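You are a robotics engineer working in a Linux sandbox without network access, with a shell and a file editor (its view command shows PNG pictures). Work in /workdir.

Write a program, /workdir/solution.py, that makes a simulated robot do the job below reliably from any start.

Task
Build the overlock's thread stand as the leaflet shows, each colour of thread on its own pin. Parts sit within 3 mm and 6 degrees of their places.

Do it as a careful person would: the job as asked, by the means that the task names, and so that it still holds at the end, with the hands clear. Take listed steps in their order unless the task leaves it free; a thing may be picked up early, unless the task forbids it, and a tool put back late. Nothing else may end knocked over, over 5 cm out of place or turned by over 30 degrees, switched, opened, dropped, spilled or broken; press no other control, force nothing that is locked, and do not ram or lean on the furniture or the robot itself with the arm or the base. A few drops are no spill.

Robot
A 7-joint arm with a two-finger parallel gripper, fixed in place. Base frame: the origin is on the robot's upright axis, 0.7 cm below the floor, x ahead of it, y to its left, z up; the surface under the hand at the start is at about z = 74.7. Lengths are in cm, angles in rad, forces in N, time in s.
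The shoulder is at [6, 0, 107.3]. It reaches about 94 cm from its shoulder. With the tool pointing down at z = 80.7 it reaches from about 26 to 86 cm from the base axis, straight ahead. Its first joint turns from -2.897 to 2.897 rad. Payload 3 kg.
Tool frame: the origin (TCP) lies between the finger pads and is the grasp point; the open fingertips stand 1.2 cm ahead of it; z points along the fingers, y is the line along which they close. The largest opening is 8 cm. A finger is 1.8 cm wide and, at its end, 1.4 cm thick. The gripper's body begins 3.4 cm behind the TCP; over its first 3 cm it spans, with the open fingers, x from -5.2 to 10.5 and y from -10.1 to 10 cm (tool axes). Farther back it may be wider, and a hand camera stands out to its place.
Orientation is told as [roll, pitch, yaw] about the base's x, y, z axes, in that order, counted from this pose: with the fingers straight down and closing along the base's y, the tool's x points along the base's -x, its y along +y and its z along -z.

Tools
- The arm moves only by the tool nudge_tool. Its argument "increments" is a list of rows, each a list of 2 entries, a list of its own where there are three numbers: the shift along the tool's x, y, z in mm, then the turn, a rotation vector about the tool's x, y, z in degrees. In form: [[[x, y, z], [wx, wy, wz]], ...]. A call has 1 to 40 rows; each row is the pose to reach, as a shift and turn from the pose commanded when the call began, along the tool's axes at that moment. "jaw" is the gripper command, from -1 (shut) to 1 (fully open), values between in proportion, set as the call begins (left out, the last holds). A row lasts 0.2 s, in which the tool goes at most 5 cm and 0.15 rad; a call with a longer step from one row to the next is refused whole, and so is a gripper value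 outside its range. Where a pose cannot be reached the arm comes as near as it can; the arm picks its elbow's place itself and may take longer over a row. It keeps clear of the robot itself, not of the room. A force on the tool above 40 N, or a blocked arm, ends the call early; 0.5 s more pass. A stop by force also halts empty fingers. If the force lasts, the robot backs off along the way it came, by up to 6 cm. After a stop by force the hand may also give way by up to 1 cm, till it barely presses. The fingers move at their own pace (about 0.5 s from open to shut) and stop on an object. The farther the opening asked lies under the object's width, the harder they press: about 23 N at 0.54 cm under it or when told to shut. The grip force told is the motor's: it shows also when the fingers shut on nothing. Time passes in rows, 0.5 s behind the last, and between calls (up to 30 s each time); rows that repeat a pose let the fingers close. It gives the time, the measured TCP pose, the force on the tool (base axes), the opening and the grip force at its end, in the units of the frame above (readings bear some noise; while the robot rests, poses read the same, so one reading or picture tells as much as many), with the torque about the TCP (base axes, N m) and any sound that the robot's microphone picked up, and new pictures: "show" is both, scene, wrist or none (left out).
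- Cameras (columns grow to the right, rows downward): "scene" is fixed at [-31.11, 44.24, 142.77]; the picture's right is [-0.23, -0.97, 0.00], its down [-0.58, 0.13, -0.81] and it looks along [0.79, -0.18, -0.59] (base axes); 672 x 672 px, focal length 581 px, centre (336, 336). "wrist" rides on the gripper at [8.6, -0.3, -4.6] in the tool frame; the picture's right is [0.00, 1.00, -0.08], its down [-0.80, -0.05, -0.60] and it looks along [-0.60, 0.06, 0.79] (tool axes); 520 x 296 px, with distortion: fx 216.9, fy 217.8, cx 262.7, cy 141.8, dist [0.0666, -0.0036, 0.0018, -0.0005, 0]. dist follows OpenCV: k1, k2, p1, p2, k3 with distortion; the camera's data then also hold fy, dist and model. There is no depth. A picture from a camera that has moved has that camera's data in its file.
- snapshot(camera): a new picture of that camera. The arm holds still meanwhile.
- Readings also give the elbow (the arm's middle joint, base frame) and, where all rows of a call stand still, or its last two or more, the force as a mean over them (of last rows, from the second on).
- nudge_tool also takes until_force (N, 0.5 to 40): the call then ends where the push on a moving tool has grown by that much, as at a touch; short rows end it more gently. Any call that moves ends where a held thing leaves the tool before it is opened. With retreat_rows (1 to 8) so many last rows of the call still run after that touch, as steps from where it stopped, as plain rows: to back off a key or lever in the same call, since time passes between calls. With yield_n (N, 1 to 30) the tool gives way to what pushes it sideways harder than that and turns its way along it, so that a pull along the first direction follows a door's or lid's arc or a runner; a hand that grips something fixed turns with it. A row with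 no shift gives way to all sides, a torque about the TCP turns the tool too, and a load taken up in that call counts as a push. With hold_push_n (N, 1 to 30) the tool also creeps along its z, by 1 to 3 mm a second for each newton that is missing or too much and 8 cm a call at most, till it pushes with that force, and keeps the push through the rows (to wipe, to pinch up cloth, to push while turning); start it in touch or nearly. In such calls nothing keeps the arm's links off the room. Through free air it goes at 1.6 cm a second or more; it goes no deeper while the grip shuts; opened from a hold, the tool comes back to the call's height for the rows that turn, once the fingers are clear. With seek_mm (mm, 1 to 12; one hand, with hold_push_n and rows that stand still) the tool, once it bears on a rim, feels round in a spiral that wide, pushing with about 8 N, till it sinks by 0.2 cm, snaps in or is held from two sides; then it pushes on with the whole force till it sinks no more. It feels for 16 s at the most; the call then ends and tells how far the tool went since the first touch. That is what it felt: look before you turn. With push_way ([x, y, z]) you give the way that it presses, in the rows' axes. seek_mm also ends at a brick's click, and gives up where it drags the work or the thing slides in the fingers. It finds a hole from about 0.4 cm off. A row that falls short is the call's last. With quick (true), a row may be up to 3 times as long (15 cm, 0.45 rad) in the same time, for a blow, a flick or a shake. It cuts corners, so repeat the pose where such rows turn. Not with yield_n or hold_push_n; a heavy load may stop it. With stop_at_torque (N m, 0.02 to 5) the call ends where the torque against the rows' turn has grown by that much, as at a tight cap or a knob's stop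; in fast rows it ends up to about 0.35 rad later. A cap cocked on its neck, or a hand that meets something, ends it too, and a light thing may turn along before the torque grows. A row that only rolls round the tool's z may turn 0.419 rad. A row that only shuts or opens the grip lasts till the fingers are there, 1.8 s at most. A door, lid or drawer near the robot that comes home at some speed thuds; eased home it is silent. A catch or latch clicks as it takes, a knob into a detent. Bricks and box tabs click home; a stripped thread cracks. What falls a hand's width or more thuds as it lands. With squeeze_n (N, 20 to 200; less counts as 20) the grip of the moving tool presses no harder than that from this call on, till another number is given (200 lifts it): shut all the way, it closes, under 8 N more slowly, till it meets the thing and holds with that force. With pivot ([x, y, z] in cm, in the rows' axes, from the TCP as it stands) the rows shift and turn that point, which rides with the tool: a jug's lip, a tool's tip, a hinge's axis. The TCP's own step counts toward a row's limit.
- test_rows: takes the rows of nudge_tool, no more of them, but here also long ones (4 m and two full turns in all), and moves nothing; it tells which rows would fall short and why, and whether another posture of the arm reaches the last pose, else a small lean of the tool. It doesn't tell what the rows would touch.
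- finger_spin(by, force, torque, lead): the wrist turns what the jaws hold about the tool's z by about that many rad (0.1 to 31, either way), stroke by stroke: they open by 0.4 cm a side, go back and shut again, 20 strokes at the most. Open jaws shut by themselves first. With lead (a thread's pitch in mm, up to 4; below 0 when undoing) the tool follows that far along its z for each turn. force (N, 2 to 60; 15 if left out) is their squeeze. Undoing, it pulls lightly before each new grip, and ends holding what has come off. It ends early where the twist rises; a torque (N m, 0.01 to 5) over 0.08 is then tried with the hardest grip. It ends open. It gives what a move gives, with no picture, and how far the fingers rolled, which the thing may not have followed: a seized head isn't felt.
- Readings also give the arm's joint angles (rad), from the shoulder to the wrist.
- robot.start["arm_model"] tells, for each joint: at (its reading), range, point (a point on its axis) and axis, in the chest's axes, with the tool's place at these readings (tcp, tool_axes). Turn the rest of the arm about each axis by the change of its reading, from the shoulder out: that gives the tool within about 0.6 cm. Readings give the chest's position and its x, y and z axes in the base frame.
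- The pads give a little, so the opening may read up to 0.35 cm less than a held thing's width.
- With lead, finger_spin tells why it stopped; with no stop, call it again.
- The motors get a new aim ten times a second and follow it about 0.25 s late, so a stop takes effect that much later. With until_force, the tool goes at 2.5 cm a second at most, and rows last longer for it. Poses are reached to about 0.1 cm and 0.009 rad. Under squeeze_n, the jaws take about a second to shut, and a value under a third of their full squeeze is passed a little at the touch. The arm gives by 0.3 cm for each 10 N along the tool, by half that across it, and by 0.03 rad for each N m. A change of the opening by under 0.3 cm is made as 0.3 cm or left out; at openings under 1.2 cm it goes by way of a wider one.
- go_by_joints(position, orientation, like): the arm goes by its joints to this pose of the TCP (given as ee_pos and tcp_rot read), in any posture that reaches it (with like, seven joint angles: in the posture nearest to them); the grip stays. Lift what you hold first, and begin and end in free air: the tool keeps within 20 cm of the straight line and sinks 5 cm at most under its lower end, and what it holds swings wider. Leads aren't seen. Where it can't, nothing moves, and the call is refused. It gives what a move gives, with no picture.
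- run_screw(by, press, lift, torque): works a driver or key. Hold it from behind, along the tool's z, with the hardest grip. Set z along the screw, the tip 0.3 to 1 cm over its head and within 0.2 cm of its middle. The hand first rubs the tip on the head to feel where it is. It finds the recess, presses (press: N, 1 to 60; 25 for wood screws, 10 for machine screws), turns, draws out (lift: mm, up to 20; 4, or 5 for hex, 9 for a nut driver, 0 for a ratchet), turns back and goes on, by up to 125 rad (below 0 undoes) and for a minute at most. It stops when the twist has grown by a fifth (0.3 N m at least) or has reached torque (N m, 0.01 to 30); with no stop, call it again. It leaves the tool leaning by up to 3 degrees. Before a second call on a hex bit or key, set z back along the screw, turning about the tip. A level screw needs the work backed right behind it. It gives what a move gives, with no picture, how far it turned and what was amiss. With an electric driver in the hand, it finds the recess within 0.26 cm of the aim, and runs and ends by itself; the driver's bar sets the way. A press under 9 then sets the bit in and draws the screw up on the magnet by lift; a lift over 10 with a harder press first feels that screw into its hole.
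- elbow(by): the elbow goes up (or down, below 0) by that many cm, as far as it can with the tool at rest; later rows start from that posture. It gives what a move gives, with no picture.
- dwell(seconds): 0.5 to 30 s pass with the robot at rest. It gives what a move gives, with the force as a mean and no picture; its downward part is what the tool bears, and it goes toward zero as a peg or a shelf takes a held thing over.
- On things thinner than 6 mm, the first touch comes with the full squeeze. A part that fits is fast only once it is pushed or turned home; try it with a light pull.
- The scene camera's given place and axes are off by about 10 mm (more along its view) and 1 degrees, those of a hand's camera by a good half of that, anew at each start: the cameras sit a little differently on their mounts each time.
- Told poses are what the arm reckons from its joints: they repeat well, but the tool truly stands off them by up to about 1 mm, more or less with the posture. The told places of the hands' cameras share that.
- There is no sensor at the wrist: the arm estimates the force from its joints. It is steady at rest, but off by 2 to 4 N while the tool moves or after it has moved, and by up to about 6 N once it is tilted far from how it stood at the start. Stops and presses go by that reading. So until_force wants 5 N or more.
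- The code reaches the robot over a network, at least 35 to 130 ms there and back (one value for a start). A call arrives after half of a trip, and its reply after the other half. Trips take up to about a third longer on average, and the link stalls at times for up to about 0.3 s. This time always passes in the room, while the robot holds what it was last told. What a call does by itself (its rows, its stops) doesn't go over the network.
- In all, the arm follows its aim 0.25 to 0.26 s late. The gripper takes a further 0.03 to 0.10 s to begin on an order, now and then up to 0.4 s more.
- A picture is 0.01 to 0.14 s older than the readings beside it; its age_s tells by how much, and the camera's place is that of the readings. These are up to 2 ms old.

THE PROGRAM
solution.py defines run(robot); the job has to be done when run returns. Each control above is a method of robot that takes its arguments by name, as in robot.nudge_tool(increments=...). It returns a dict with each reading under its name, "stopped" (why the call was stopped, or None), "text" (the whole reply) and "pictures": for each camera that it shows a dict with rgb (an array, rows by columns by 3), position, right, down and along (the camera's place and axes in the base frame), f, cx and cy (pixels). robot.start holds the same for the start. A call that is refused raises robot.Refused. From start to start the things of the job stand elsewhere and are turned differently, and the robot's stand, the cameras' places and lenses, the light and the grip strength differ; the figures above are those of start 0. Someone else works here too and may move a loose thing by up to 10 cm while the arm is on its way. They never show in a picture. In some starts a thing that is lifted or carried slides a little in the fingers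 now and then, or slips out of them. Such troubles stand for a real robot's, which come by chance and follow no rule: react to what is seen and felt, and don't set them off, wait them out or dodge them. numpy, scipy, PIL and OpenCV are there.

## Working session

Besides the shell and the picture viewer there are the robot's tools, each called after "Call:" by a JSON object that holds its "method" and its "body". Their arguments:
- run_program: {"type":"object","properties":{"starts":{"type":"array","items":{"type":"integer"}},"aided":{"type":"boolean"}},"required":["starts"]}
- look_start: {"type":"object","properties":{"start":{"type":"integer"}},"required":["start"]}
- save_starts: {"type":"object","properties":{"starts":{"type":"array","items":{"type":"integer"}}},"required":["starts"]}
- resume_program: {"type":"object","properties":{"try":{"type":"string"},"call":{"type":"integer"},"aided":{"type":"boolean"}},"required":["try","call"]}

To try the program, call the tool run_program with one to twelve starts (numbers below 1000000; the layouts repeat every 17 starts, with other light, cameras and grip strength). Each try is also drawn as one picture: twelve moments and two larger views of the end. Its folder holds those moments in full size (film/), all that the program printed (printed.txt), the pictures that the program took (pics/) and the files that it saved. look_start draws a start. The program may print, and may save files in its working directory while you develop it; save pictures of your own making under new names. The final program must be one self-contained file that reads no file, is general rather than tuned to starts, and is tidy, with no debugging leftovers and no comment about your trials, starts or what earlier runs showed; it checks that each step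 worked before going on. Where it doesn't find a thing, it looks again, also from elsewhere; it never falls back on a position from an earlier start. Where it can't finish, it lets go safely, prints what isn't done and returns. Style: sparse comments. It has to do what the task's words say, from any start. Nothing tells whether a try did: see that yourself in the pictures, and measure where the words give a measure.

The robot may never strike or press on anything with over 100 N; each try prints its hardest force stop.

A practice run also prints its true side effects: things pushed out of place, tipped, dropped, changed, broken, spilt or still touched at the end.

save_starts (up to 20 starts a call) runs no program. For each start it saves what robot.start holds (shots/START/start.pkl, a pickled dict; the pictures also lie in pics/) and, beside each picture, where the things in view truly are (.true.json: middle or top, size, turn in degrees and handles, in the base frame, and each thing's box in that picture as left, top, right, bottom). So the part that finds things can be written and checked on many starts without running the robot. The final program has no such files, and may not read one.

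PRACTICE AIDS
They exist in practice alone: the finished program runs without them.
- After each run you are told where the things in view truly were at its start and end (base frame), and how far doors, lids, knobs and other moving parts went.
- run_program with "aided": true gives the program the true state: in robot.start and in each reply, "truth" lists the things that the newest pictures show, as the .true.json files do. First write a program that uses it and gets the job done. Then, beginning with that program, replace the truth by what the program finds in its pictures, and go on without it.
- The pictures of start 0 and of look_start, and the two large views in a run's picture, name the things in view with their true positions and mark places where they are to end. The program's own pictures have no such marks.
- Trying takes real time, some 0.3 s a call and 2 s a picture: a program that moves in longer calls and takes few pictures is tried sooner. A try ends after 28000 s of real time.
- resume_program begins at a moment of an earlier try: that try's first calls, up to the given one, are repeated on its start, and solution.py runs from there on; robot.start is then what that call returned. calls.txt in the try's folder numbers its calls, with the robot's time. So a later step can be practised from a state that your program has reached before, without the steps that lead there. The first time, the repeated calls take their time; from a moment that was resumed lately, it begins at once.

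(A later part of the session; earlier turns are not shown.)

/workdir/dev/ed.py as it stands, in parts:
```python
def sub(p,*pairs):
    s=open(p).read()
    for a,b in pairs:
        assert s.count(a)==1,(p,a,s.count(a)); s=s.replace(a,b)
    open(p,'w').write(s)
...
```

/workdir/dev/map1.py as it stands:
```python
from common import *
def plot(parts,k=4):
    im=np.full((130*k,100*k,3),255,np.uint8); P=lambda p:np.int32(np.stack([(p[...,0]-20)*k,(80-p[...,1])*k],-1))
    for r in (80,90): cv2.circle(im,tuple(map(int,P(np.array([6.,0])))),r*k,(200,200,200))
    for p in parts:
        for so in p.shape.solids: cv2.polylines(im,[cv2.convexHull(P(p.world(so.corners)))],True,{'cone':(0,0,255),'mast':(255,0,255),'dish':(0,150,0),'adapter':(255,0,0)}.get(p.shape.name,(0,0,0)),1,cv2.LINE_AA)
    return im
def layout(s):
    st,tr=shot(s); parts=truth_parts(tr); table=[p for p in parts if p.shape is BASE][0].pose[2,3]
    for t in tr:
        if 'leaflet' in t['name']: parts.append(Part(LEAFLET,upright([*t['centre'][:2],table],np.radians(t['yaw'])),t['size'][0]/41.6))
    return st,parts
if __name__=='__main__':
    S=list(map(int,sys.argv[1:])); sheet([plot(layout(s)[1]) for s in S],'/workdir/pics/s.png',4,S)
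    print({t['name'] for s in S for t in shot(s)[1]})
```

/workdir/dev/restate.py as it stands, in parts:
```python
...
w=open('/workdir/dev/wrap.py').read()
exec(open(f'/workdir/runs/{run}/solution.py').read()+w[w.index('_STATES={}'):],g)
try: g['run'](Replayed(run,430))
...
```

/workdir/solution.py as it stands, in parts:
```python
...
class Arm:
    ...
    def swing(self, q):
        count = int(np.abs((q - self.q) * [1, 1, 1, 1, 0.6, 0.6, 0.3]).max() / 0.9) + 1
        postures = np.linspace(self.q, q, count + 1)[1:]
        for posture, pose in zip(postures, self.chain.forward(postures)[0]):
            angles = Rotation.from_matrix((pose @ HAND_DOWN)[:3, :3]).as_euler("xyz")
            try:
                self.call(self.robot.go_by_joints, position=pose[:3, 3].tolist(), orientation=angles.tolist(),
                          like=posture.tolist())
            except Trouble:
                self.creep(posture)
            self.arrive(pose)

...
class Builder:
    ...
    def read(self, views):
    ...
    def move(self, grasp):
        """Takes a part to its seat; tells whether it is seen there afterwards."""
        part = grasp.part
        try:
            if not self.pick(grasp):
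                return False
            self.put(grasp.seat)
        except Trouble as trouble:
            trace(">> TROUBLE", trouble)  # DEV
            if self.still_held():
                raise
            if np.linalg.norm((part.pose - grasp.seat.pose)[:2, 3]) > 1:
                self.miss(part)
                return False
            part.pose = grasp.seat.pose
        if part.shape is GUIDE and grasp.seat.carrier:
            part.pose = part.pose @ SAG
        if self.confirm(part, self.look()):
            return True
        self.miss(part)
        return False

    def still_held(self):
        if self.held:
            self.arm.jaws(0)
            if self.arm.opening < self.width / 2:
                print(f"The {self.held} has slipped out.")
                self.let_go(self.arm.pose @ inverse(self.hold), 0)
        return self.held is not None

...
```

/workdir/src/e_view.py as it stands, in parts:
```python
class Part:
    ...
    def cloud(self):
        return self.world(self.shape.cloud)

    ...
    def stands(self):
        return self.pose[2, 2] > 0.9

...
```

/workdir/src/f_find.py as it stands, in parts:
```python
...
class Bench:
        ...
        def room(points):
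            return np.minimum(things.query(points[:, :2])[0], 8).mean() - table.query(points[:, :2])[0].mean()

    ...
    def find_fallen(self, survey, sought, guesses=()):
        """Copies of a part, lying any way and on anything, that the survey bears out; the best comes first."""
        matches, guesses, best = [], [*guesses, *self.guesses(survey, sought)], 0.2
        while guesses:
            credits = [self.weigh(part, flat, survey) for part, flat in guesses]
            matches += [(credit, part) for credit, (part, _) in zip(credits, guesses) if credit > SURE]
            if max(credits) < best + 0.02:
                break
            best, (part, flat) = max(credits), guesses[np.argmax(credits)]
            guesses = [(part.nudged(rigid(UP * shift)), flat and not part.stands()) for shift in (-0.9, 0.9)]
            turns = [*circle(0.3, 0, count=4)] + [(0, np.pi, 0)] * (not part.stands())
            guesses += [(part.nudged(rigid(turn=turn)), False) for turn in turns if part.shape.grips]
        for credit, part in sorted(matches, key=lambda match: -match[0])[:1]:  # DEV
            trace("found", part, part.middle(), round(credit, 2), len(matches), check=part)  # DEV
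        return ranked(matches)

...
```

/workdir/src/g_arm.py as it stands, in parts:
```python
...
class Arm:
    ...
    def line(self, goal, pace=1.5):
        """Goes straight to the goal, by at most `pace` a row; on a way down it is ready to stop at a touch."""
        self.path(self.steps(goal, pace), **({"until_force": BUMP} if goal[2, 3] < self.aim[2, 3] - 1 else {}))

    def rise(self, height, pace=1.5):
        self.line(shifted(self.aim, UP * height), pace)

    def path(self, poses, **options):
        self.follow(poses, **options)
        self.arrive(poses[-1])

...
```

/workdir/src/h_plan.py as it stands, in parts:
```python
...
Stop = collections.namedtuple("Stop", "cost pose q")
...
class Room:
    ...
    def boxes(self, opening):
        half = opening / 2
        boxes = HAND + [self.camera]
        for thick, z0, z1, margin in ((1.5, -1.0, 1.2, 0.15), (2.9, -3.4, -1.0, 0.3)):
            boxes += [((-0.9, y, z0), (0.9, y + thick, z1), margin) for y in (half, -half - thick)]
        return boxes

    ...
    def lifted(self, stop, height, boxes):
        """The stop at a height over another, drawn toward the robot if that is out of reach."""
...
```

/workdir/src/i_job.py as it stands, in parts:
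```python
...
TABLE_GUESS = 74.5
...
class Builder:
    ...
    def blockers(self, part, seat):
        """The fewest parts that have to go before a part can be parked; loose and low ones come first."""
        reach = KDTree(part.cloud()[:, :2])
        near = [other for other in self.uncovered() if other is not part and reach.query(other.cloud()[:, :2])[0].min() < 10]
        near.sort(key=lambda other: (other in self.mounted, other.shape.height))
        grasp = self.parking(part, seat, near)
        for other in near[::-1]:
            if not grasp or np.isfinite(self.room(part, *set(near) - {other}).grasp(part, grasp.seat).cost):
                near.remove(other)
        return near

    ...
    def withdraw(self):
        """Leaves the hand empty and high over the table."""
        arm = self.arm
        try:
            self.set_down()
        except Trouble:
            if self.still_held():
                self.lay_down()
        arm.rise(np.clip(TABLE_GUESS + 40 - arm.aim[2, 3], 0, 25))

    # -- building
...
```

```bash
cd /workdir; cat src/e_view.py; cat dev/plan2.py dev/stuck.py dev/wrap.py dev/common.py
```

```text
class Part:
    """A thing in the room: its shape, size and where it is believed to be."""

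    def __init__(self, shape, pose, scale=1.0, colour=None):
        self.shape, self.pose, self.scale, self.colour = shape, pose, scale, colour

    def __str__(self):
        return f"{self.colour} {self.shape.name}" if self.colour else self.shape.name

    def at(self, pose):
        return Part(self.shape, pose, self.scale, self.colour)

    def world(self, points):
        return carry(self.pose, np.asarray(points) * self.scale)

    def local(self, points):
        return carry(inverse(self.pose), points) / self.scale

    def middle(self):
        return self.world(UP * self.shape.height / 2)

    def centred(self):
        return shifted(self.pose, self.middle() - self.pose[:3, 3])

    def nudged(self, move):
        return self.at(self.centred() @ move @ inverse(self.centred()) @ self.pose)

    def cloud(self):
        return self.world(self.shape.cloud)

    def bottom(self):
        return self.cloud()[:, 2].min()

    def stands(self):
        return self.pose[2, 2] > 0.9

    def resting(self, rest, spot=(0, 0, 0), yaw=0.0):
        """Its pose when it rests on one of its sides, with its middle over a spot."""
        pose = shifted(rest, rest[:3, 3] * (self.scale - 1))
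        return upright(spot, yaw) @ shifted(pose, -self.at(pose).middle() * [1, 1, 0])

    def contains(self, points):
        points = self.local(points)
        return np.any([(points @ solid.normals.T < solid.offsets).all(1) for solid in self.shape.solids], 0)

    def hides(self, points, eye, own=False):
        points, eye = self.local(points), self.local(eye)
        hidden, sight = np.zeros(len(points), bool), unit(points - eye)
        for solid in self.shape.solids[own:]:
            toward = solid.middle - eye
            if toward @ toward - (sight @ toward).max() ** 2 < solid.radius ** 2:
                hidden |= solid.hides(points, eye, -0.05 * own)
        return hidden


# ---------------------------------------------------------------- seeing

OPPONENT = np.array([[0.3, 0.5, 0.2], [1.6, -1.6, 0.0], [-0.5, -0.5, 1.0]], np.float32)
TONE = np.array([[0.3, 0.5, 0.2], [1, -1, 0], [0, -1, 1]], np.float32)


def sample(image, pixels):
    flat = np.float32(pixels).reshape(-1, 2)
    grid = np.resize(flat, (len(flat) // 512 + 1, 512, 2))
    values = cv2.remap(image, grid, None, cv2.INTER_LINEAR, borderMode=cv2.BORDER_REPLICATE)
    return values.reshape(-1, *image.shape[2:])[:len(flat)].reshape(*pixels.shape[:-1], *image.shape[2:])


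class View:
    """A picture; `mount` is the correction of its camera's told place, shared by all its views."""

    def __init__(self, picture, mount, tool, opening):
        self.rgb = np.float32(picture["rgb"])
        self.contrast = cv2.GaussianBlur(self.rgb ** 2, (0, 0), 0.6) @ OPPONENT.T
        self.tones = np.log(cv2.GaussianBlur(self.rgb, (0, 0), 0.9) + 6) @ TONE.T
        axes = np.column_stack([picture["right"], picture["down"], picture["along"]])
        self.told = rigid(picture["position"], Rotation.from_matrix(axes).as_rotvec())
        self.focal = np.array([picture["f"], picture.get("fy", picture["f"])])
        self.centre = np.array([picture["cx"], picture["cy"]]) - 0.5
        self.dist = picture.get("dist", np.zeros(5))
        self.mount, self.tool, self.fingers, self.load = mount, tool, fingers(opening), None

    @property
    def pose(self):
        return self.told @ self.mount

    @property
    def eye(self):
        return self.pose[:3, 3]

    def project(self, points):
        local = carry(inverse(self.pose), points)
        depth = np.maximum(local[..., 2], 1e-3)
        x, y = local[..., 0] / depth, local[..., 1] / depth
        k1, k2, p1, p2, k3 = self.dist
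        r2 = np.minimum(x * x + y * y, 2.6)
        gain = 1 + r2 * (k1 + r2 * (k2 + r2 * k3)) + 2 * np.clip(p1 * y + p2 * x, -0.02, 0.02)
        return np.stack([x * gain + p2 * r2, y * gain + p1 * r2], -1) * self.focal + self.centre

    def shows(self, points, border=4):
        """Which points are in the picture, and not behind a finger or the hand's load."""
        pixels = self.project(points)
        seen = ((pixels > border) & (pixels < np.array(self.rgb.shape[1::-1]) - 1 - border)).all(-1)
        back = inverse(self.tool)
        for finger in self.fingers:
            seen[seen] = ~finger.hides(carry(back, points[seen]), carry(back, self.eye), 0.12)
        if self.load and seen.any():
            seen[seen] = ~self.load.hides(points[seen], self.eye)
        return seen


def fingers(opening):
    return [Solid(oblong(2.1, 2.9, -4.0, 0, side * (opening / 2 + 1.55)),
                  oblong(1.8, 1.4, 1.2, 0, side * (opening / 2 + 0.7))) for side in (-1, 1)]


class Sighting:
    """The edges of a part as measured in one view, within `reach` pixels of where they should be."""

    STEP = 0.5

    def __init__(self, part, view, others=(), reach=2.0, slide=0):
        self.part, self.view = part, view
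        edges = part.shape.outline(part.local(view.eye))
        points = part.world(edges["point"])
        seen = view.shows(points)
        for other in {part, *others}:
            if seen.any():
                seen[seen] = ~other.hides(points[seen], view.eye, other is part)
        self.share = seen.mean() if len(seen) else 0.0
        edges, points = edges[seen], points[seen]
        self.edges = edges
        pixels = view.project(points)
        along = unit(view.project(part.world(edges["point"] + 0.01 * edges["tangent"])) - pixels)
        inward = view.project(part.world(edges["point"] + 0.01 * edges["inward"])) - pixels
        self.normals = along[:, ::-1] * [1, -1]
        self.normals *= -np.sign((self.normals * inward).sum(1, keepdims=True))
        self.targets, self.weights = pixels, np.zeros(len(edges))
        if len(edges) < 6:
            return
        span = int((reach + 1.5 * slide) / self.STEP) + 2
        offsets = np.arange(-span, span + 1) * self.STEP
        strength = self.strength(pixels, along, offsets)
        offsets = offsets[1:-1]
        expected = self.slid(strength, offsets, slide) if slide else np.zeros(len(edges))
        found, peak = self.peaks(strength, offsets, expected, reach)
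        self.targets = pixels + self.normals * found[:, None]
        self.weights = peak ** 2 / (1 + peak ** 2)

    def strength(self, pixels, along, offsets):
        """How strong an edge of the right shading is at each offset; 1 is a faint one."""
        lines = pixels[:, None] + self.normals[:, None] * offsets[:, None]
        profile = np.mean([sample(self.view.contrast, lines + along[:, None] * t) for t in (-1, 0, 1)], 0)
        fall = (profile[:, :-2] - profile[:, 2:]) / (2 * self.STEP)
        shade = self.edges["shade"][:, None]
        strength = np.where(shade == 0, np.linalg.norm(fall, axis=2), np.maximum(shade * fall[..., 0], 0))
        level = np.sqrt(profile[..., 0].mean(1, keepdims=True)) + 1
        return strength / (level * (4.0 + 0.05 * level))

    def slid(self, strength, offsets, slide):
        """The offsets that go with the best shift of the whole outline."""
        steps = np.arange(-slide, slide + 0.1, self.STEP * (1 + slide // 8))
        shifts = np.stack(np.meshgrid(steps, steps), -1).reshape(-1, 2)
        moved = shifts @ self.normals.T
        index = np.rint((moved - offsets[0]) / self.STEP).astype(int)
        score = (strength / (3 + strength))[np.arange(len(strength)), index].mean(1)
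        return moved[np.argmax(score * (1 - 0.1 * (shifts ** 2).sum(1) / slide ** 2))]

    def peaks(self, strength, offsets, expected, reach):
        left, middle, right = strength[:, :-2], strength[:, 1:-1], strength[:, 2:]
        away = (offsets[1:-1] - expected[:, None]) / reach
        score = np.sqrt(middle) * np.exp(-away ** 2) * ((middle > left) & (middle >= right) & (abs(away) <= 1))
        best = np.arange(len(score)), score.argmax(1)
        bend = np.minimum(left[best] + right[best] - 2 * middle[best], -1e-6)
        fine = np.clip((left[best] - right[best]) / (2 * bend), -1, 1)
        return offsets[1:-1][best[1]] + fine * self.STEP, middle[best] * (score[best] > 0)

    def misses(self):
        pixels = self.view.project(self.part.world(self.edges["point"]))
        return ((self.targets - pixels) * self.normals).sum(1)

    def agreement(self):
        return self.weights * np.exp(-(self.misses() / 0.9) ** 2)

    def equations(self, tolerance):
        """The edge points, and the weighted misses with their change as a point moves."""
        points = self.part.world(self.edges["point"])
        moved = self.view.project(points[:, None] + 0.01 * np.eye(3)) - self.view.project(points)[:, None]
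        misses = self.misses()
        weights = np.sqrt(self.weights) / (1 + (misses / tolerance) ** 2) / 0.7
        return points, (moved * self.normals[:, None]).sum(2) * weights[:, None] / 0.01, misses * weights


def by_twist(points, slopes, frame):
    """Turns slopes by the points' shifts into slopes by a shift and turn in the frame's own axes."""
    axes = frame[:3, :3]
    return np.hstack([slopes @ axes, np.cross(points - frame[:3, 3], slopes) @ axes])


def by_growth(points, slopes, part):
    return ((points - part.pose[:3, 3]) * slopes).sum(1)


ON_TABLE = (2, 2, 0, 0, 0, 0.3, 0)
ANY_WAY = (2, 2, 2, 0.3, 0.3, 0.3, 0)


def fit(part, views, others=(), freedom=ON_TABLE, frame=None, slide=0):
    """Moves the part onto its edges in the views and tells how well they agree, from 0 to 1.

    `freedom` is how far it may be expected to shift and turn along the axes of `frame`, and to grow."""
    frame = upright(part.pose[:3, 3]) if frame is None else frame
    grip = inverse(frame) @ part.pose
    total, stiffness = np.zeros(7), 1 / np.maximum(freedom, 1e-5) ** 2
    if part.shape.turns == ROUND and abs(grip[2, 2]) > 0.9:
        stiffness[5] = 1e10
    for reach in (3.0, 2.5, 2.0, 1.5):
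        sightings = [Sighting(part, view, others, reach, slide) for view in views]
        for tolerance in (reach + slide, 0.7 * reach + slide / 3, 0.7 * reach):
            normal, pull = np.diag(stiffness), -stiffness * total
            for sighting in sightings:
                points, slopes, misses = sighting.equations(tolerance)
                rows = np.column_stack([by_twist(points, slopes, frame), by_growth(points, slopes, part)])
                normal, pull = normal + rows.T @ rows, pull + rows.T @ misses
            step = np.linalg.solve(normal, pull)
            total += step
            frame = frame @ rigid(step[:3], step[3:6])
            part.pose, part.scale = frame @ grip, part.scale * (1 + step[6])
        slide = slide // 3
    return agreement(sightings)


def agreement(sightings):
    values = np.hstack([[]] + [sighting.agreement() for sighting in sightings])
    return values.sum() / max(len(values), 12)


def calibrate(parts, views, slide=0, rounds=(3.0, 2.0, 1.5)):
    """Fits the hand camera's mount, the table's height, the parts' size and their places together."""
    mount, first_view = views[0].mount, 8 + 3 * len(parts)
    spread = np.hstack([0.5, 0.5, 1.2, [0.02] * 3, 2, 0.1]
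                       + [[2, 2, 1e-5 if part.shape.turns == ROUND else 0.3] for part in parts]
                       + [[0.03] * 3 + [0.0008] * 3] * len(views))
    total = np.zeros(len(spread))
    for reach in rounds:
        sightings = [(i, k, Sighting(part, view, parts, reach, slide))
                     for i, part in enumerate(parts) for k, view in enumerate(views)]
        sightings = [entry for entry in sightings if entry[2].share > 0.4]
        for tolerance in np.array([2 + slide, 1 + slide / 2, 0.7, 0.7]) * reach:
            total[first_view:] = 0
            normal, pull = np.diag(1 / spread ** 2), -total / spread ** 2
            for i, k, sighting in sightings:
                points, slopes, misses = sighting.equations(tolerance)
                camera = -by_twist(points, slopes, views[k].pose)
                place = by_twist(points, slopes, upright(parts[i].pose[:3, 3]))
                growth = by_growth(points, slopes, parts[i])
                rows = np.column_stack([camera, place[:, 2], growth, place[:, [0, 1, 5]], camera])
                index = np.r_[:8, 8 + 3 * i + np.arange(3), first_view + 6 * k + np.arange(6)]
                normal[np.ix_(index, index)] += rows.T @ rows
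                pull[index] += rows.T @ misses
            step = np.linalg.solve(normal, pull)
            total += step
            mount[:] = mount @ rigid(step[:3], step[3:6])
            for part, (x, y, yaw) in zip(parts, step[8:first_view].reshape(-1, 3)):
                part.pose = shifted(part.pose @ upright((0, 0, 0), yaw), (x, y, step[6]))
                part.scale *= 1 + step[7]
        slide = 0
    return sightings, total  # DEV

from map1 import *
class R:
    def __init__(s,st): s.start=st
class Fake(Builder):
    def __init__(s,n,tweak=None):
        st,parts=layout(n); Builder.__init__(s,R(st)); b=s.bench=Bench.__new__(Bench); b.parts=parts; s.base=b.all(BASE)[0]
        if not b.all(BLOCK): m=b.all(MAST)[0]; parts.append(Part(BLOCK,shifted(m.pose,-UP*.8*m.scale),m.scale))
        b.centre=s.centre.copy(); b.centre[2]=s.base.pose[2,3]; b.scale=s.base.scale
        g=np.mgrid[-20:100:2,-80:80:2,0:1].reshape(3,-1).T+UP*b.table
        b.spots=g[abs(wrap(np.arctan2(g[:,1],g[:,0]-6)-s.bearing(s.centre)))<.9]; s.out=[]
        s.threads=list(np.random.permutation(list(THREADS)))
        for p,c in zip(b.all(CONE),THREADS): p.colour=c
    def explore(s): pass
    def inspect(s): pass
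    def look_at(s,*a): return []
    def move(s,g):
        p=g.part; h=inverse(p.pose)@g.stop.pose
        s.out.append(('' if g.seat.carrier else 'PARK' if g.seat.pose[2,2]>.9 else 'LAY')+f"{p.shape.name[0]}{g.cost:.0f}"+(f"/{np.degrees(np.arctan2(h[2,0],-h[2,2])):.0f}" if abs(h[2,0])>.05 else '')+(f"g{p.shape.grips.index(g.grip)}" if g.grip.cost else ''))
        p.pose=g.seat.pose; return True
if __name__=='__main__':
  import builtins,common; common.print=lambda *a:None
  for n in map(int,sys.argv[1:]):
    t0=time.time(); f=Fake(n)
    try: f.build()
    except Trouble as e: f.out.append(str(e))
    print(n,' '.join(f.out),round(time.time()-t0),flush=True)
# plans the way out for the parts of the lost-part episodes
from eps import *
import traceback
def builder_of(e,b):
    class R: start=e['start']
    B=Builder(R); B.bench=b; B.base=b.all(BASE)[0]; B.seats=seats_on(B.base); B.threads=e['s']['threads']
    B.mounted={p:min(B.seats[s],key=lambda seat:distance(seat.pose,p.pose)) for s in STEPS for p in b.mounted if p.shape is s}
    def move(g):
        print('  move',g.part,'cost',round(g.cost,1),g.grip.point,'z',g.stop.pose[:3,2].round(1),'up',g.seat.pose[2,2].round(1),'SEAT' if g.seat.carrier else ''); g.part.pose=g.seat.pose; B.mounted.pop(g.part,None); return True
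    def shove(p,stop,shift):
        print('  shove',shift.round(1),'cost',round(stop.cost,1),'z',stop.pose[:3,2].round(1),'at',(stop.pose[:3,3]-p.middle()).round(1),'axis',p.pose[:3,2].round(1)); p.pose=shifted(p.pose,shift)
    B.move=move; B.shove=shove
    return B
if __name__=='__main__':
  for f in sorted(glob.glob('/workdir/eps/*.pkl')):
    if not any(s in f for s in sys.argv[1].split(',')): continue
    e,b,p,views,t=episode(f)
    if t is None or (t['tilt']<3 and len(sys.argv)<3): continue
    if 'pose' not in e:
        e['pose']=b.find_again(p,b.survey([v for v,x in zip(views,e['truths']) if x is None or np.abs(np.subtract(x['centre'],t['centre'])).max()<.3],np.array(t['centre']),18),()); pickle.dump(e,open(f,'wb'))
    if e['pose'] is None: print(f[13:-4],p,'NOT FOUND'); continue
    p.pose=e['pose']; b.parts.append(p); B=builder_of(e,b)
    print(f[13:-4],p,t['tilt'],'in base axes',B.base.local(p.middle()).round(1),flush=True)
    seat=B.seats[CONE][B.threads.index(p.colour)] if p.shape is CONE else (B.free_seats(p.shape) or B.seats[p.shape])[0]
    t0=time.time()
    for i in range(6):
        try: B.install({p:seat})
        except DeadEnd as x: print('  DEAD',x); break
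        if p in B.mounted: break
    else: print('  LOOP')
    if time.time()-t0>20: print('  took',round(time.time()-t0))


import pickle as _pickle, time as _time, traceback as _tb
np.set_printoptions(precision=2,suppress=True,linewidth=200)
_run=run; _LOG=[]; _OUT=[None]; _TRUTH=[[]]
_NAMES={'base':'thread stand base','dish':'cone dish','adapter':'cone adapter','cone':'overlock cone','mast':'square mast','guide arm':'thread guide arm',"mast's block":'mast block'}
def trace(*a,check=None):
    s=' '.join(map(str,a))
    if check is not None:
        c=[t for t in _TRUTH[0] if t['name']==_NAMES[check.shape.name]]
        if c:
            m=check.world((check.shape.cloud.max(0)+check.shape.cloud.min(0))/2); t=min(c,key=lambda t:np.linalg.norm(t['centre']-m))
            s+=f" | err {m-t['centre']} tilt {np.degrees(np.arccos(min(1,check.pose[2,2]))):.1f}/{t['tilt']}"
            if check.shape.turns<24: s+=f" yaw {wrap(np.degrees(yaw_of(check.pose))-t['yaw'],360/check.shape.turns):.1f}"
    _print(len(_LOG),s,file=_OUT[0],flush=True)
_print=print
def print(*a): _print(*a); trace('>>',*a)
class _Proxy:
    def __init__(s,r): s._r=r; s.start=r.start; s.Refused=r.Refused
    def __getattr__(s,n):
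        def f(**k):
            try: o=getattr(s._r,n)(**k)
            except s.Refused as e: _LOG.append((n,k,str(e))); trace('REFUSED',n,e); raise
            _LOG.append((n,k,o))
            if o.get('pictures') and 'truth' in o: _TRUTH[0]=o['truth']
            if o.get('stopped') and 'as was asked' not in o['stopped']: trace('STOP',o['stopped'][:150])
            for l in o['text'].split('\n'):
                if 'sound' in l or 'hear' in l: trace('SOUND',l[:150])
            return o
        return f
def run(robot):
    _OUT[0]=open('log.txt','w'); t=_time.time(); c=_time.process_time()
    try: _run(_Proxy(robot))
    except Exception: trace(_tb.format_exc()); raise
    finally:
        trace('real',round(_time.time()-t),'cpu',round(_time.process_time()-c))
        if type(robot).__name__!='Replayed': _pickle.dump((robot.start,_LOG),open('log.pkl','wb'))
        _pickle.dump(_STATES,open('states.pkl','wb'))


_STATES={}
_SHAPES={s.name:s for s in (BASE,DISH,ADAPTER,CONE,MAST,GUIDE,BLOCK,LEAFLET)}
def _snap(b):
    if b.bench is None: return None
    P=b.bench.parts+b.lost
    return dict(mount=b.arm.mount.copy(),aim=b.arm.aim.copy(),camera=b.arm.camera,sight=b.arm.sight,parts=[(p.shape.name,p.pose.copy(),p.scale,p.colour,p in b.mounted,p in b.lost) for p in P],
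        held=P.index(b.held) if b.held else None,hold=b.hold,first_hold=b.first_hold,width=b.width,hue=b.bench.hue,centre=b.bench.centre,spots=b.bench.spots,threads=getattr(b,'threads',None))
_look=Builder.look
def _looked(b):
    try: return _look(b)
    finally: _STATES[len(_LOG)]=_snap(b)
Builder.look=_looked
import pickle,sys,glob,json,time
sys.path.insert(0,'/workdir/dev')
from sheet import sheet
for _f in sorted(glob.glob('/workdir/src/*.py')): exec(compile(open(_f).read(),_f,'exec'))
np.set_printoptions(precision=3,suppress=True,linewidth=170)
SETS={0:'runs/004_start0',**{s:f'runs/005_start{s}' for s in (1,5,8,9,12,14)}}
def truth_parts(truth):
    base=[t for t in truth if t['name']=='thread stand base'][0]; s=base['size'][0]/31.6; out=[]
    K={'thread stand base':BASE,'cone dish':DISH,'cone adapter':ADAPTER,'overlock cone':CONE,'square mast':MAST,'thread guide arm':GUIDE,'mast block':BLOCK}
    for t in truth:
        if t['name'] in K and t['tilt']<5:
            pose=upright([*t['centre'][:2],t['foot_top_z'][0] if abs(t['foot_top_z'][0]-base['foot_top_z'][0])>.3 else base['foot_top_z'][0]],np.radians(t['yaw']))
            if K[t['name']] is GUIDE: pose=pose@rigid((0,2.8*s,0))
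            out.append(Part(K[t['name']],pose,s))
    return out
def tool_of(o): return rigid(o['ee_pos'],Rotation.from_euler('xyz',o['tcp_rot']).as_rotvec())@np.diag([-1.,1,-1,1])
def load(s):
    L=pickle.load(open('/workdir/'+SETS[s]+'/log.pkl','rb')); mount=np.eye(4)
    key=lambda o:[t['centre'] for t in o['truth'] if t['name']=='overlock cone']
    L=[(t,o) for t,o in L if np.abs(np.array(key(o))-key(L[0][1])).max()<.3]
    views=[View(o['pictures']['wrist'],mount,tool_of(o),o['gripper_width']) for t,o in L]
    for v,(t,o) in zip(views,L): v.tag=t
    tr=list(L[0][1]['truth'])
    for t,o in L:
        for x in o['truth']:
            if not any(y['name']==x['name'] and np.abs(np.array(x['centre'])-y['centre']).max()<1 for y in tr): tr.append(x)
    return L,views,tr
def draw(view,parts,k=3,roi=None,sight=True,reach=1.5):
    im=cv2.resize(np.uint8(np.clip(view.rgb[...,::-1]*(130/max(60,np.median(view.rgb))),0,255)),None,fx=k,fy=k,interpolation=cv2.INTER_CUBIC)
    for p in parts:
        S=Sighting(p,view,parts,reach)
        if not len(S.edges): continue
        px=view.project(p.world(S.edges['point']))
        for a,b,w in zip(px,S.targets,S.agreement()):
            cv2.circle(im,tuple(np.rint(((a+.5)*k-.5)*16).astype(int)),16,(0,255,0) if w>.4 else (0,0,255),-1,cv2.LINE_AA,4)
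    if roi is not None:
        c=np.rint((view.project(np.array(roi[0]))+.5)*k).astype(int); h=roi[1]//2
        c=np.clip(c,0,im.shape[1::-1])
        im=cv2.copyMakeBorder(im,h,h,h,h,0)[c[1]:c[1]+2*h,c[0]:c[0]+2*h]
    return im
def shot(s):
    st=pickle.load(open(f'/workdir/shots/{s}/start.pkl','rb')); tr=[]
    for c in('scene','wrist'):
        j=json.load(open(f'/workdir/shots/{s}/pics/000_{c}.true.json')); j=j if isinstance(j,list) else j['things']
        for x in j:
            if not any(y['centre']==x['centre'] for y in tr): tr.append(x)
    return st,tr
trace=lambda *a,**k:None
SHAPES={s.name:s for s in (BASE,DISH,ADAPTER,CONE,MAST,GUIDE,BLOCK,LEAFLET)}
class Look: pass
def looks(run):
    st,L=pickle.load(open(f'/workdir/runs/{run}/log.pkl','rb')); S=pickle.load(open(f'/workdir/runs/{run}/states.pkl','rb'))
    for i,s in S.items():
        if s is None or 'wrist' not in L[i-1][2]['pictures']: continue
        o=L[i-1][2]; k=Look(); k.i=i; k.s=s; k.o=o; k.run=run
        k.parts=[Part(SHAPES[n],p.copy(),sc,c) for n,p,sc,c,m,l in s['parts']]; k.mounted=[p for p,x in zip(k.parts,s['parts']) if x[4]]
        k.held=None if s['held'] is None else k.parts.pop(s['held']); k.base=[p for p in k.parts if p.shape is BASE][0]
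        k.view=View(o['pictures']['wrist'],s['mount'].copy(),tool_of(o),o['gripper_width']); k.view.load=k.held
        yield k
```

```bash
cd /workdir; cat dev/ed.py; cp -r src bak/src_c6; python - <<'E'
import sys; sys.path.insert(0,'dev')
from ed import sub
sub('i_job','reach.query(other.cloud()[:, :2])[0].min() < 10]','reach.query(other.cloud()[:, :2])[0].min() < 25]')
sub('i_job','''        arm.rise(np.clip(TABLE_GUESS + 40 - arm.aim[2, 3], 0, 25))
''','''        room, here = self.room(), Stop(0, arm.aim, arm.q)
        for top in filter(None, (room.lifted(here, TABLE_GUESS + height, room.boxes(arm.opening)) for height in (40, 32, 24, 16))):
            return arm.line(top.pose)
''')
sub('f_find','[(0, np.pi, 0)] * (not part.stands())','[(0, np.pi, 0)] * (len(part.shape.rests) > 1 and not part.stands())')
E
cd dev; (python plan2.py 0 1 2 3 4 5 6 7 8 > /tmp/p1.txt 2>&1 &) ; python plan2.py 9 10 11 12 13 14 15 16 > /tmp/p2.txt 2>&1; sleep 20; grep -v leaflet /tmp/p1.txt /tmp/p2.txt
```

```text
def sub(p,*pairs):
    s=open(p).read()
    for a,b in pairs:
        assert s.count(a)==1,(p,a,s.count(a)); s=s.replace(a,b)
    open(p,'w').write(s)
def cut(p,a,b,new):
    s=open(p).read(); i=s.index(a); j=s.index(b,i) if b else len(s); open(p,'w').write(s[:i]+new+s[j:])
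/tmp/p1.txt:0 d2 d3 d2 d3 a3/12g1 a2g1 a2g1 a3g1 c1 c1 c3 c3/12 m0 g6/-12g0 8
/tmp/p1.txt:1 d3 d3 d3 d3 a3 a2 a3 a4 c6/33 c1 c1 c1 m1/-20 g6/-20g0 8
/tmp/p1.txt:Traceback (most recent call last):
/tmp/p1.txt:  File "/workdir/dev/plan2.py", line 24, in <module>
/tmp/p1.txt:    try: f.build()
/tmp/p1.txt:         ~~~~~~~^^
/tmp/p1.txt:  File "/workdir/src/i_job.py", line 540, in build
/tmp/p1.txt:    self.install(self.next_seats())
/tmp/p1.txt:    ~~~~~~~~~~~~^^^^^^^^^^^^^^^^^^^
/tmp/p1.txt:  File "/workdir/src/i_job.py", line 497, in install
/tmp/p1.txt:    self.make_room(seats)
/tmp/p1.txt:    ~~~~~~~~~~~~~~^^^^^^^
/tmp/p1.txt:  File "/workdir/src/i_job.py", line 454, in make_room
/tmp/p1.txt:    return self.shove(part, stop, shift)
/tmp/p1.txt:           ~~~~~~~~~~^^^^^^^^^^^^^^^^^^^
/tmp/p1.txt:  File "/workdir/src/i_job.py", line 460, in shove
/tmp/p1.txt:    self.travel(self.above(stop, HOVER))
/tmp/p1.txt:    ~~~~~~~~~~~^^^^^^^^^^^^^^^^^^^^^^^^^
/tmp/p1.txt:  File "/workdir/src/i_job.py", line 57, in travel
/tmp/p1.txt:    arm.swing(across.q)
/tmp/p1.txt:    ~~~~~~~~~^^^^^^^^^^
/tmp/p1.txt:  File "/workdir/src/g_arm.py", line 78, in swing
/tmp/p1.txt:    self.call(self.robot.go_by_joints, position=pose[:3, 3].tolist(), orientation=angles.tolist(),
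/tmp/p1.txt:              ^^^^^^^^^^^^^^^^^^^^^^^
/tmp/p1.txt:AttributeError: 'R' object has no attribute 'go_by_joints'
/tmp/p2.txt:9 d3 d3 d3 d3 a3g1 a4/12 a5/12g1 a5/12g1 c1 c1 c1 c6/33 m1/12 g4/-20g0 11
/tmp/p2.txt:10 d2 d3 d3 d4 a2 a2 a4g1 a5/-20g1 c5/33 c1 c2 c1 m1/22 g5/-20g0 8
/tmp/p2.txt:11 d3 d3 d2 d4/-12 a3g1 a3 a2 a4/-12 c1 c1 c2 c3/-12 m0 g3/-12g0 8
/tmp/p2.txt:12 d3 d2 d3 d3/-12 a2g1 a3g1 a3g1 a3/-12g1 c2 c1/-12 c3 c2/-12 m0 g3g1 7
/tmp/p2.txt:13 d3 d3 d3 d3 a3 a3 a2 a3 c1 c2 c1 c4/22 m0 g4/-12g0 9
/tmp/p2.txt:14 d3 d2 d3 d2 a2 a2 a3g1 a3g1 c1 c1 c1 c8/45 m0 g3/-12g0 9
/tmp/p2.txt:15 d2 d3 d3 d2 a2g1 a3g1 a2g1 a6/-12g1 c1 c2 c2/-12 PARKc10/68 c2 m0 g5/-20g0 13
/tmp/p2.txt:16 d3 d3 d4 d4/-12 a3g1 a2 a3 a4 c1 c1 c2 c5/33 m0 g4/-12g0 10Traceback (most recent call last):
  File "<stdin>", line 3, in <module>
  File "/workdir/dev/ed.py", line 2, in sub
    s=open(p).read()
      ~~~~^^^
FileNotFoundError: [Errno 2] No such file or directory: 'i_job'
```

```bash
cd /workdir; python - <<'E'
import sys; sys.path.insert(0,'dev')
from ed import sub
sub('src/i_job.py',('reach.query(other.cloud()[:, :2])[0].min() < 10]','reach.query(other.cloud()[:, :2])[0].min() < 25]'),
('''        arm.rise(np.clip(TABLE_GUESS + 40 - arm.aim[2, 3], 0, 25))
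''','''        room, here = self.room(), Stop(0, arm.aim, arm.q)
        for height in (40, 32, 24, 16):
            top = room.lifted(here, TABLE_GUESS + height, room.boxes(arm.opening))
            if top:
                return arm.line(top.pose)
'''))
sub('src/f_find.py',('[(0, np.pi, 0)] * (not part.stands())','[(0, np.pi, 0)] * (len(part.shape.rests) > 1 and not part.stands())'))
E
cd dev; (python plan2.py 2 3 4 5 > /tmp/p1.txt 2>&1 &) ; python plan2.py 6 7 8 1 > /tmp/p2.txt 2>&1; sleep 40; grep -v leaflet /tmp/p1.txt /tmp/p2.txt
```

```text
/tmp/p1.txt:2 d2 d3 d2 d3/12 a2g1 a3g1 a5/12g1 PARKm0 a4/-20g1 c1/12 c2 c1 c3/-20 m0 g4/-12g0 15
/tmp/p1.txt:3 d3 d2 d3 d4 a2g1 a2 a4/12g1 a6/22g1 c1 c1 c1 c1 m0 g4/-20g0 8
/tmp/p1.txt:4 d3 d2 d2 d4/12 a2 a3 a2 a3/-12g1 c1 c1 c1 c2 m1/-20 g4/-20g0 6
/tmp/p1.txt:5 d3 d3 d4 d4 a2 a2 a2 a3g1 c1 c1 c2/12 PARKm0 c2/-20 m0 g6/-20g0 16
/tmp/p2.txt:6 d2 d3 d3 d3 a3 a2 a3 a3g1 c1 c1 c1 c4/12 m0 g8/-20g0 9
/tmp/p2.txt:7 d3 d2 d3 d3 a2 a2 a3 a3g1 c1 c1 c1 c2/-20 m0 g5/-20g0 7
/tmp/p2.txt:8 d2 d2 d3 d5/33 a2 a2 a3 a2 c1 c1 c1 c1 m3/45 g3/-12g0 6
/tmp/p2.txt:1 d3 d3 d3 d3 a3 a2 a3 a4 c1 c1 c1 PARKc5/-33 c1 m1/-20 g6/-20g0 13
```

```bash
cd /workdir; cat > dev/final.sh <<'E'
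#!/bin/bash
# the stripped build
cd /workdir; cat src/*.py | grep -v '# DEV$' | python -c "
import sys,re
s=sys.stdin.read()
s=s.replace('''        except Trouble as trouble:
            if self.still_held():''','''        except Trouble:
            if self.still_held():''')
s=re.sub(r'\n{4,}','\n\n\n',s)
open('solution.py','w').write(s)"
python -m py_compile solution.py; wc -l solution.py; grep -n 'trace\|DEV\|truth' solution.py; awk 'length>120{print FNR": "length}' solution.py | tr '\n' ' '; python -m pyflakes solution.py 2>/dev/null
E
chmod +x dev/final.sh; dev/final.sh; cd dev; (timeout 550 python leaftest.py 0 2 > /tmp/l0.txt 2>&1 &); timeout 550 python leaftest.py 1 2 > /tmp/l1.txt 2>&1; cat /tmp/l0.txt /tmp/l1.txt; cat leaftest.py
```

```text
1935 solution.py
195: 122 371: 121 876: 121 1038: 136 1275: 121 1627: 125 1796: 125 from eps import *
fs=[f for f in sorted(glob.glob('/workdir/sw/*.pkl'))]; TR=collections.defaultdict(dict)
D={f:pickle.load(open(f,'rb')) for f in fs}
for f,d in D.items():
    for c,y,s in d['leaf']: TR[int(f[:-4].split('start')[1])%17][(round(c[1]/10),y)]=(np.array(c),y,s[0]/41.6)
k,n=map(int,sys.argv[1:3])
for f in fs[k::n]:
    d=D[f]
    if d['s'] is None or (len(sys.argv)>3 and not any(a in f for a in sys.argv[3:])): continue
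    b=bench_of(d['s']); b.parts=[p for p in b.parts if p.shape is not LEAFLET]; m=d['s']['mount']
    V=[View(o['pictures']['wrist'],m,tool_of(o),o['gripper_width']) for o in d['looks']]
    t0=time.time(); b.find_leaflets(b.survey(V[:12]),np.arctan2(b.centre[1],b.centre[0]-6)-np.pi/2); out=[]; bad=False
    F=b.all(LEAFLET)
    for c,y,s in TR[int(f[:-4].split('start')[1])%17].values():
        if np.hypot(*c[:2])>118: continue
        p=min(F,key=lambda p:np.linalg.norm(p.middle()-c)); e=np.linalg.norm((p.middle()-c)[:2]); a=wrap(np.degrees(yaw_of(p.pose))-y,360)
        out.append(f"[{e:.1f} {a:.0f} {p.scale-s:.3f} c{agreement([Sighting(p,v,b.parts,1.5) for v in best_views(p,V[:12],6)]):.2f}]"); bad|=e>.7 or abs(a)>2 or abs(p.scale-s)>.015
    r=[read_leaflet(p,V[:15]) for p in F]
    if bad or not any(r) or len(sys.argv)>3: print(f[12:-4],len(F),*out,[''.join(c[0] for c in x) for x in r if x],f'{time.time()-t0:.0f}s',flush=True)
```

```bash
sleep 30; pgrep -fa leaftest; cat /tmp/l0.txt /tmp/l1.txt; df -h /workdir | tail -1
```

```text
/dev/vda        252G  7.9G   74G  10% /
```

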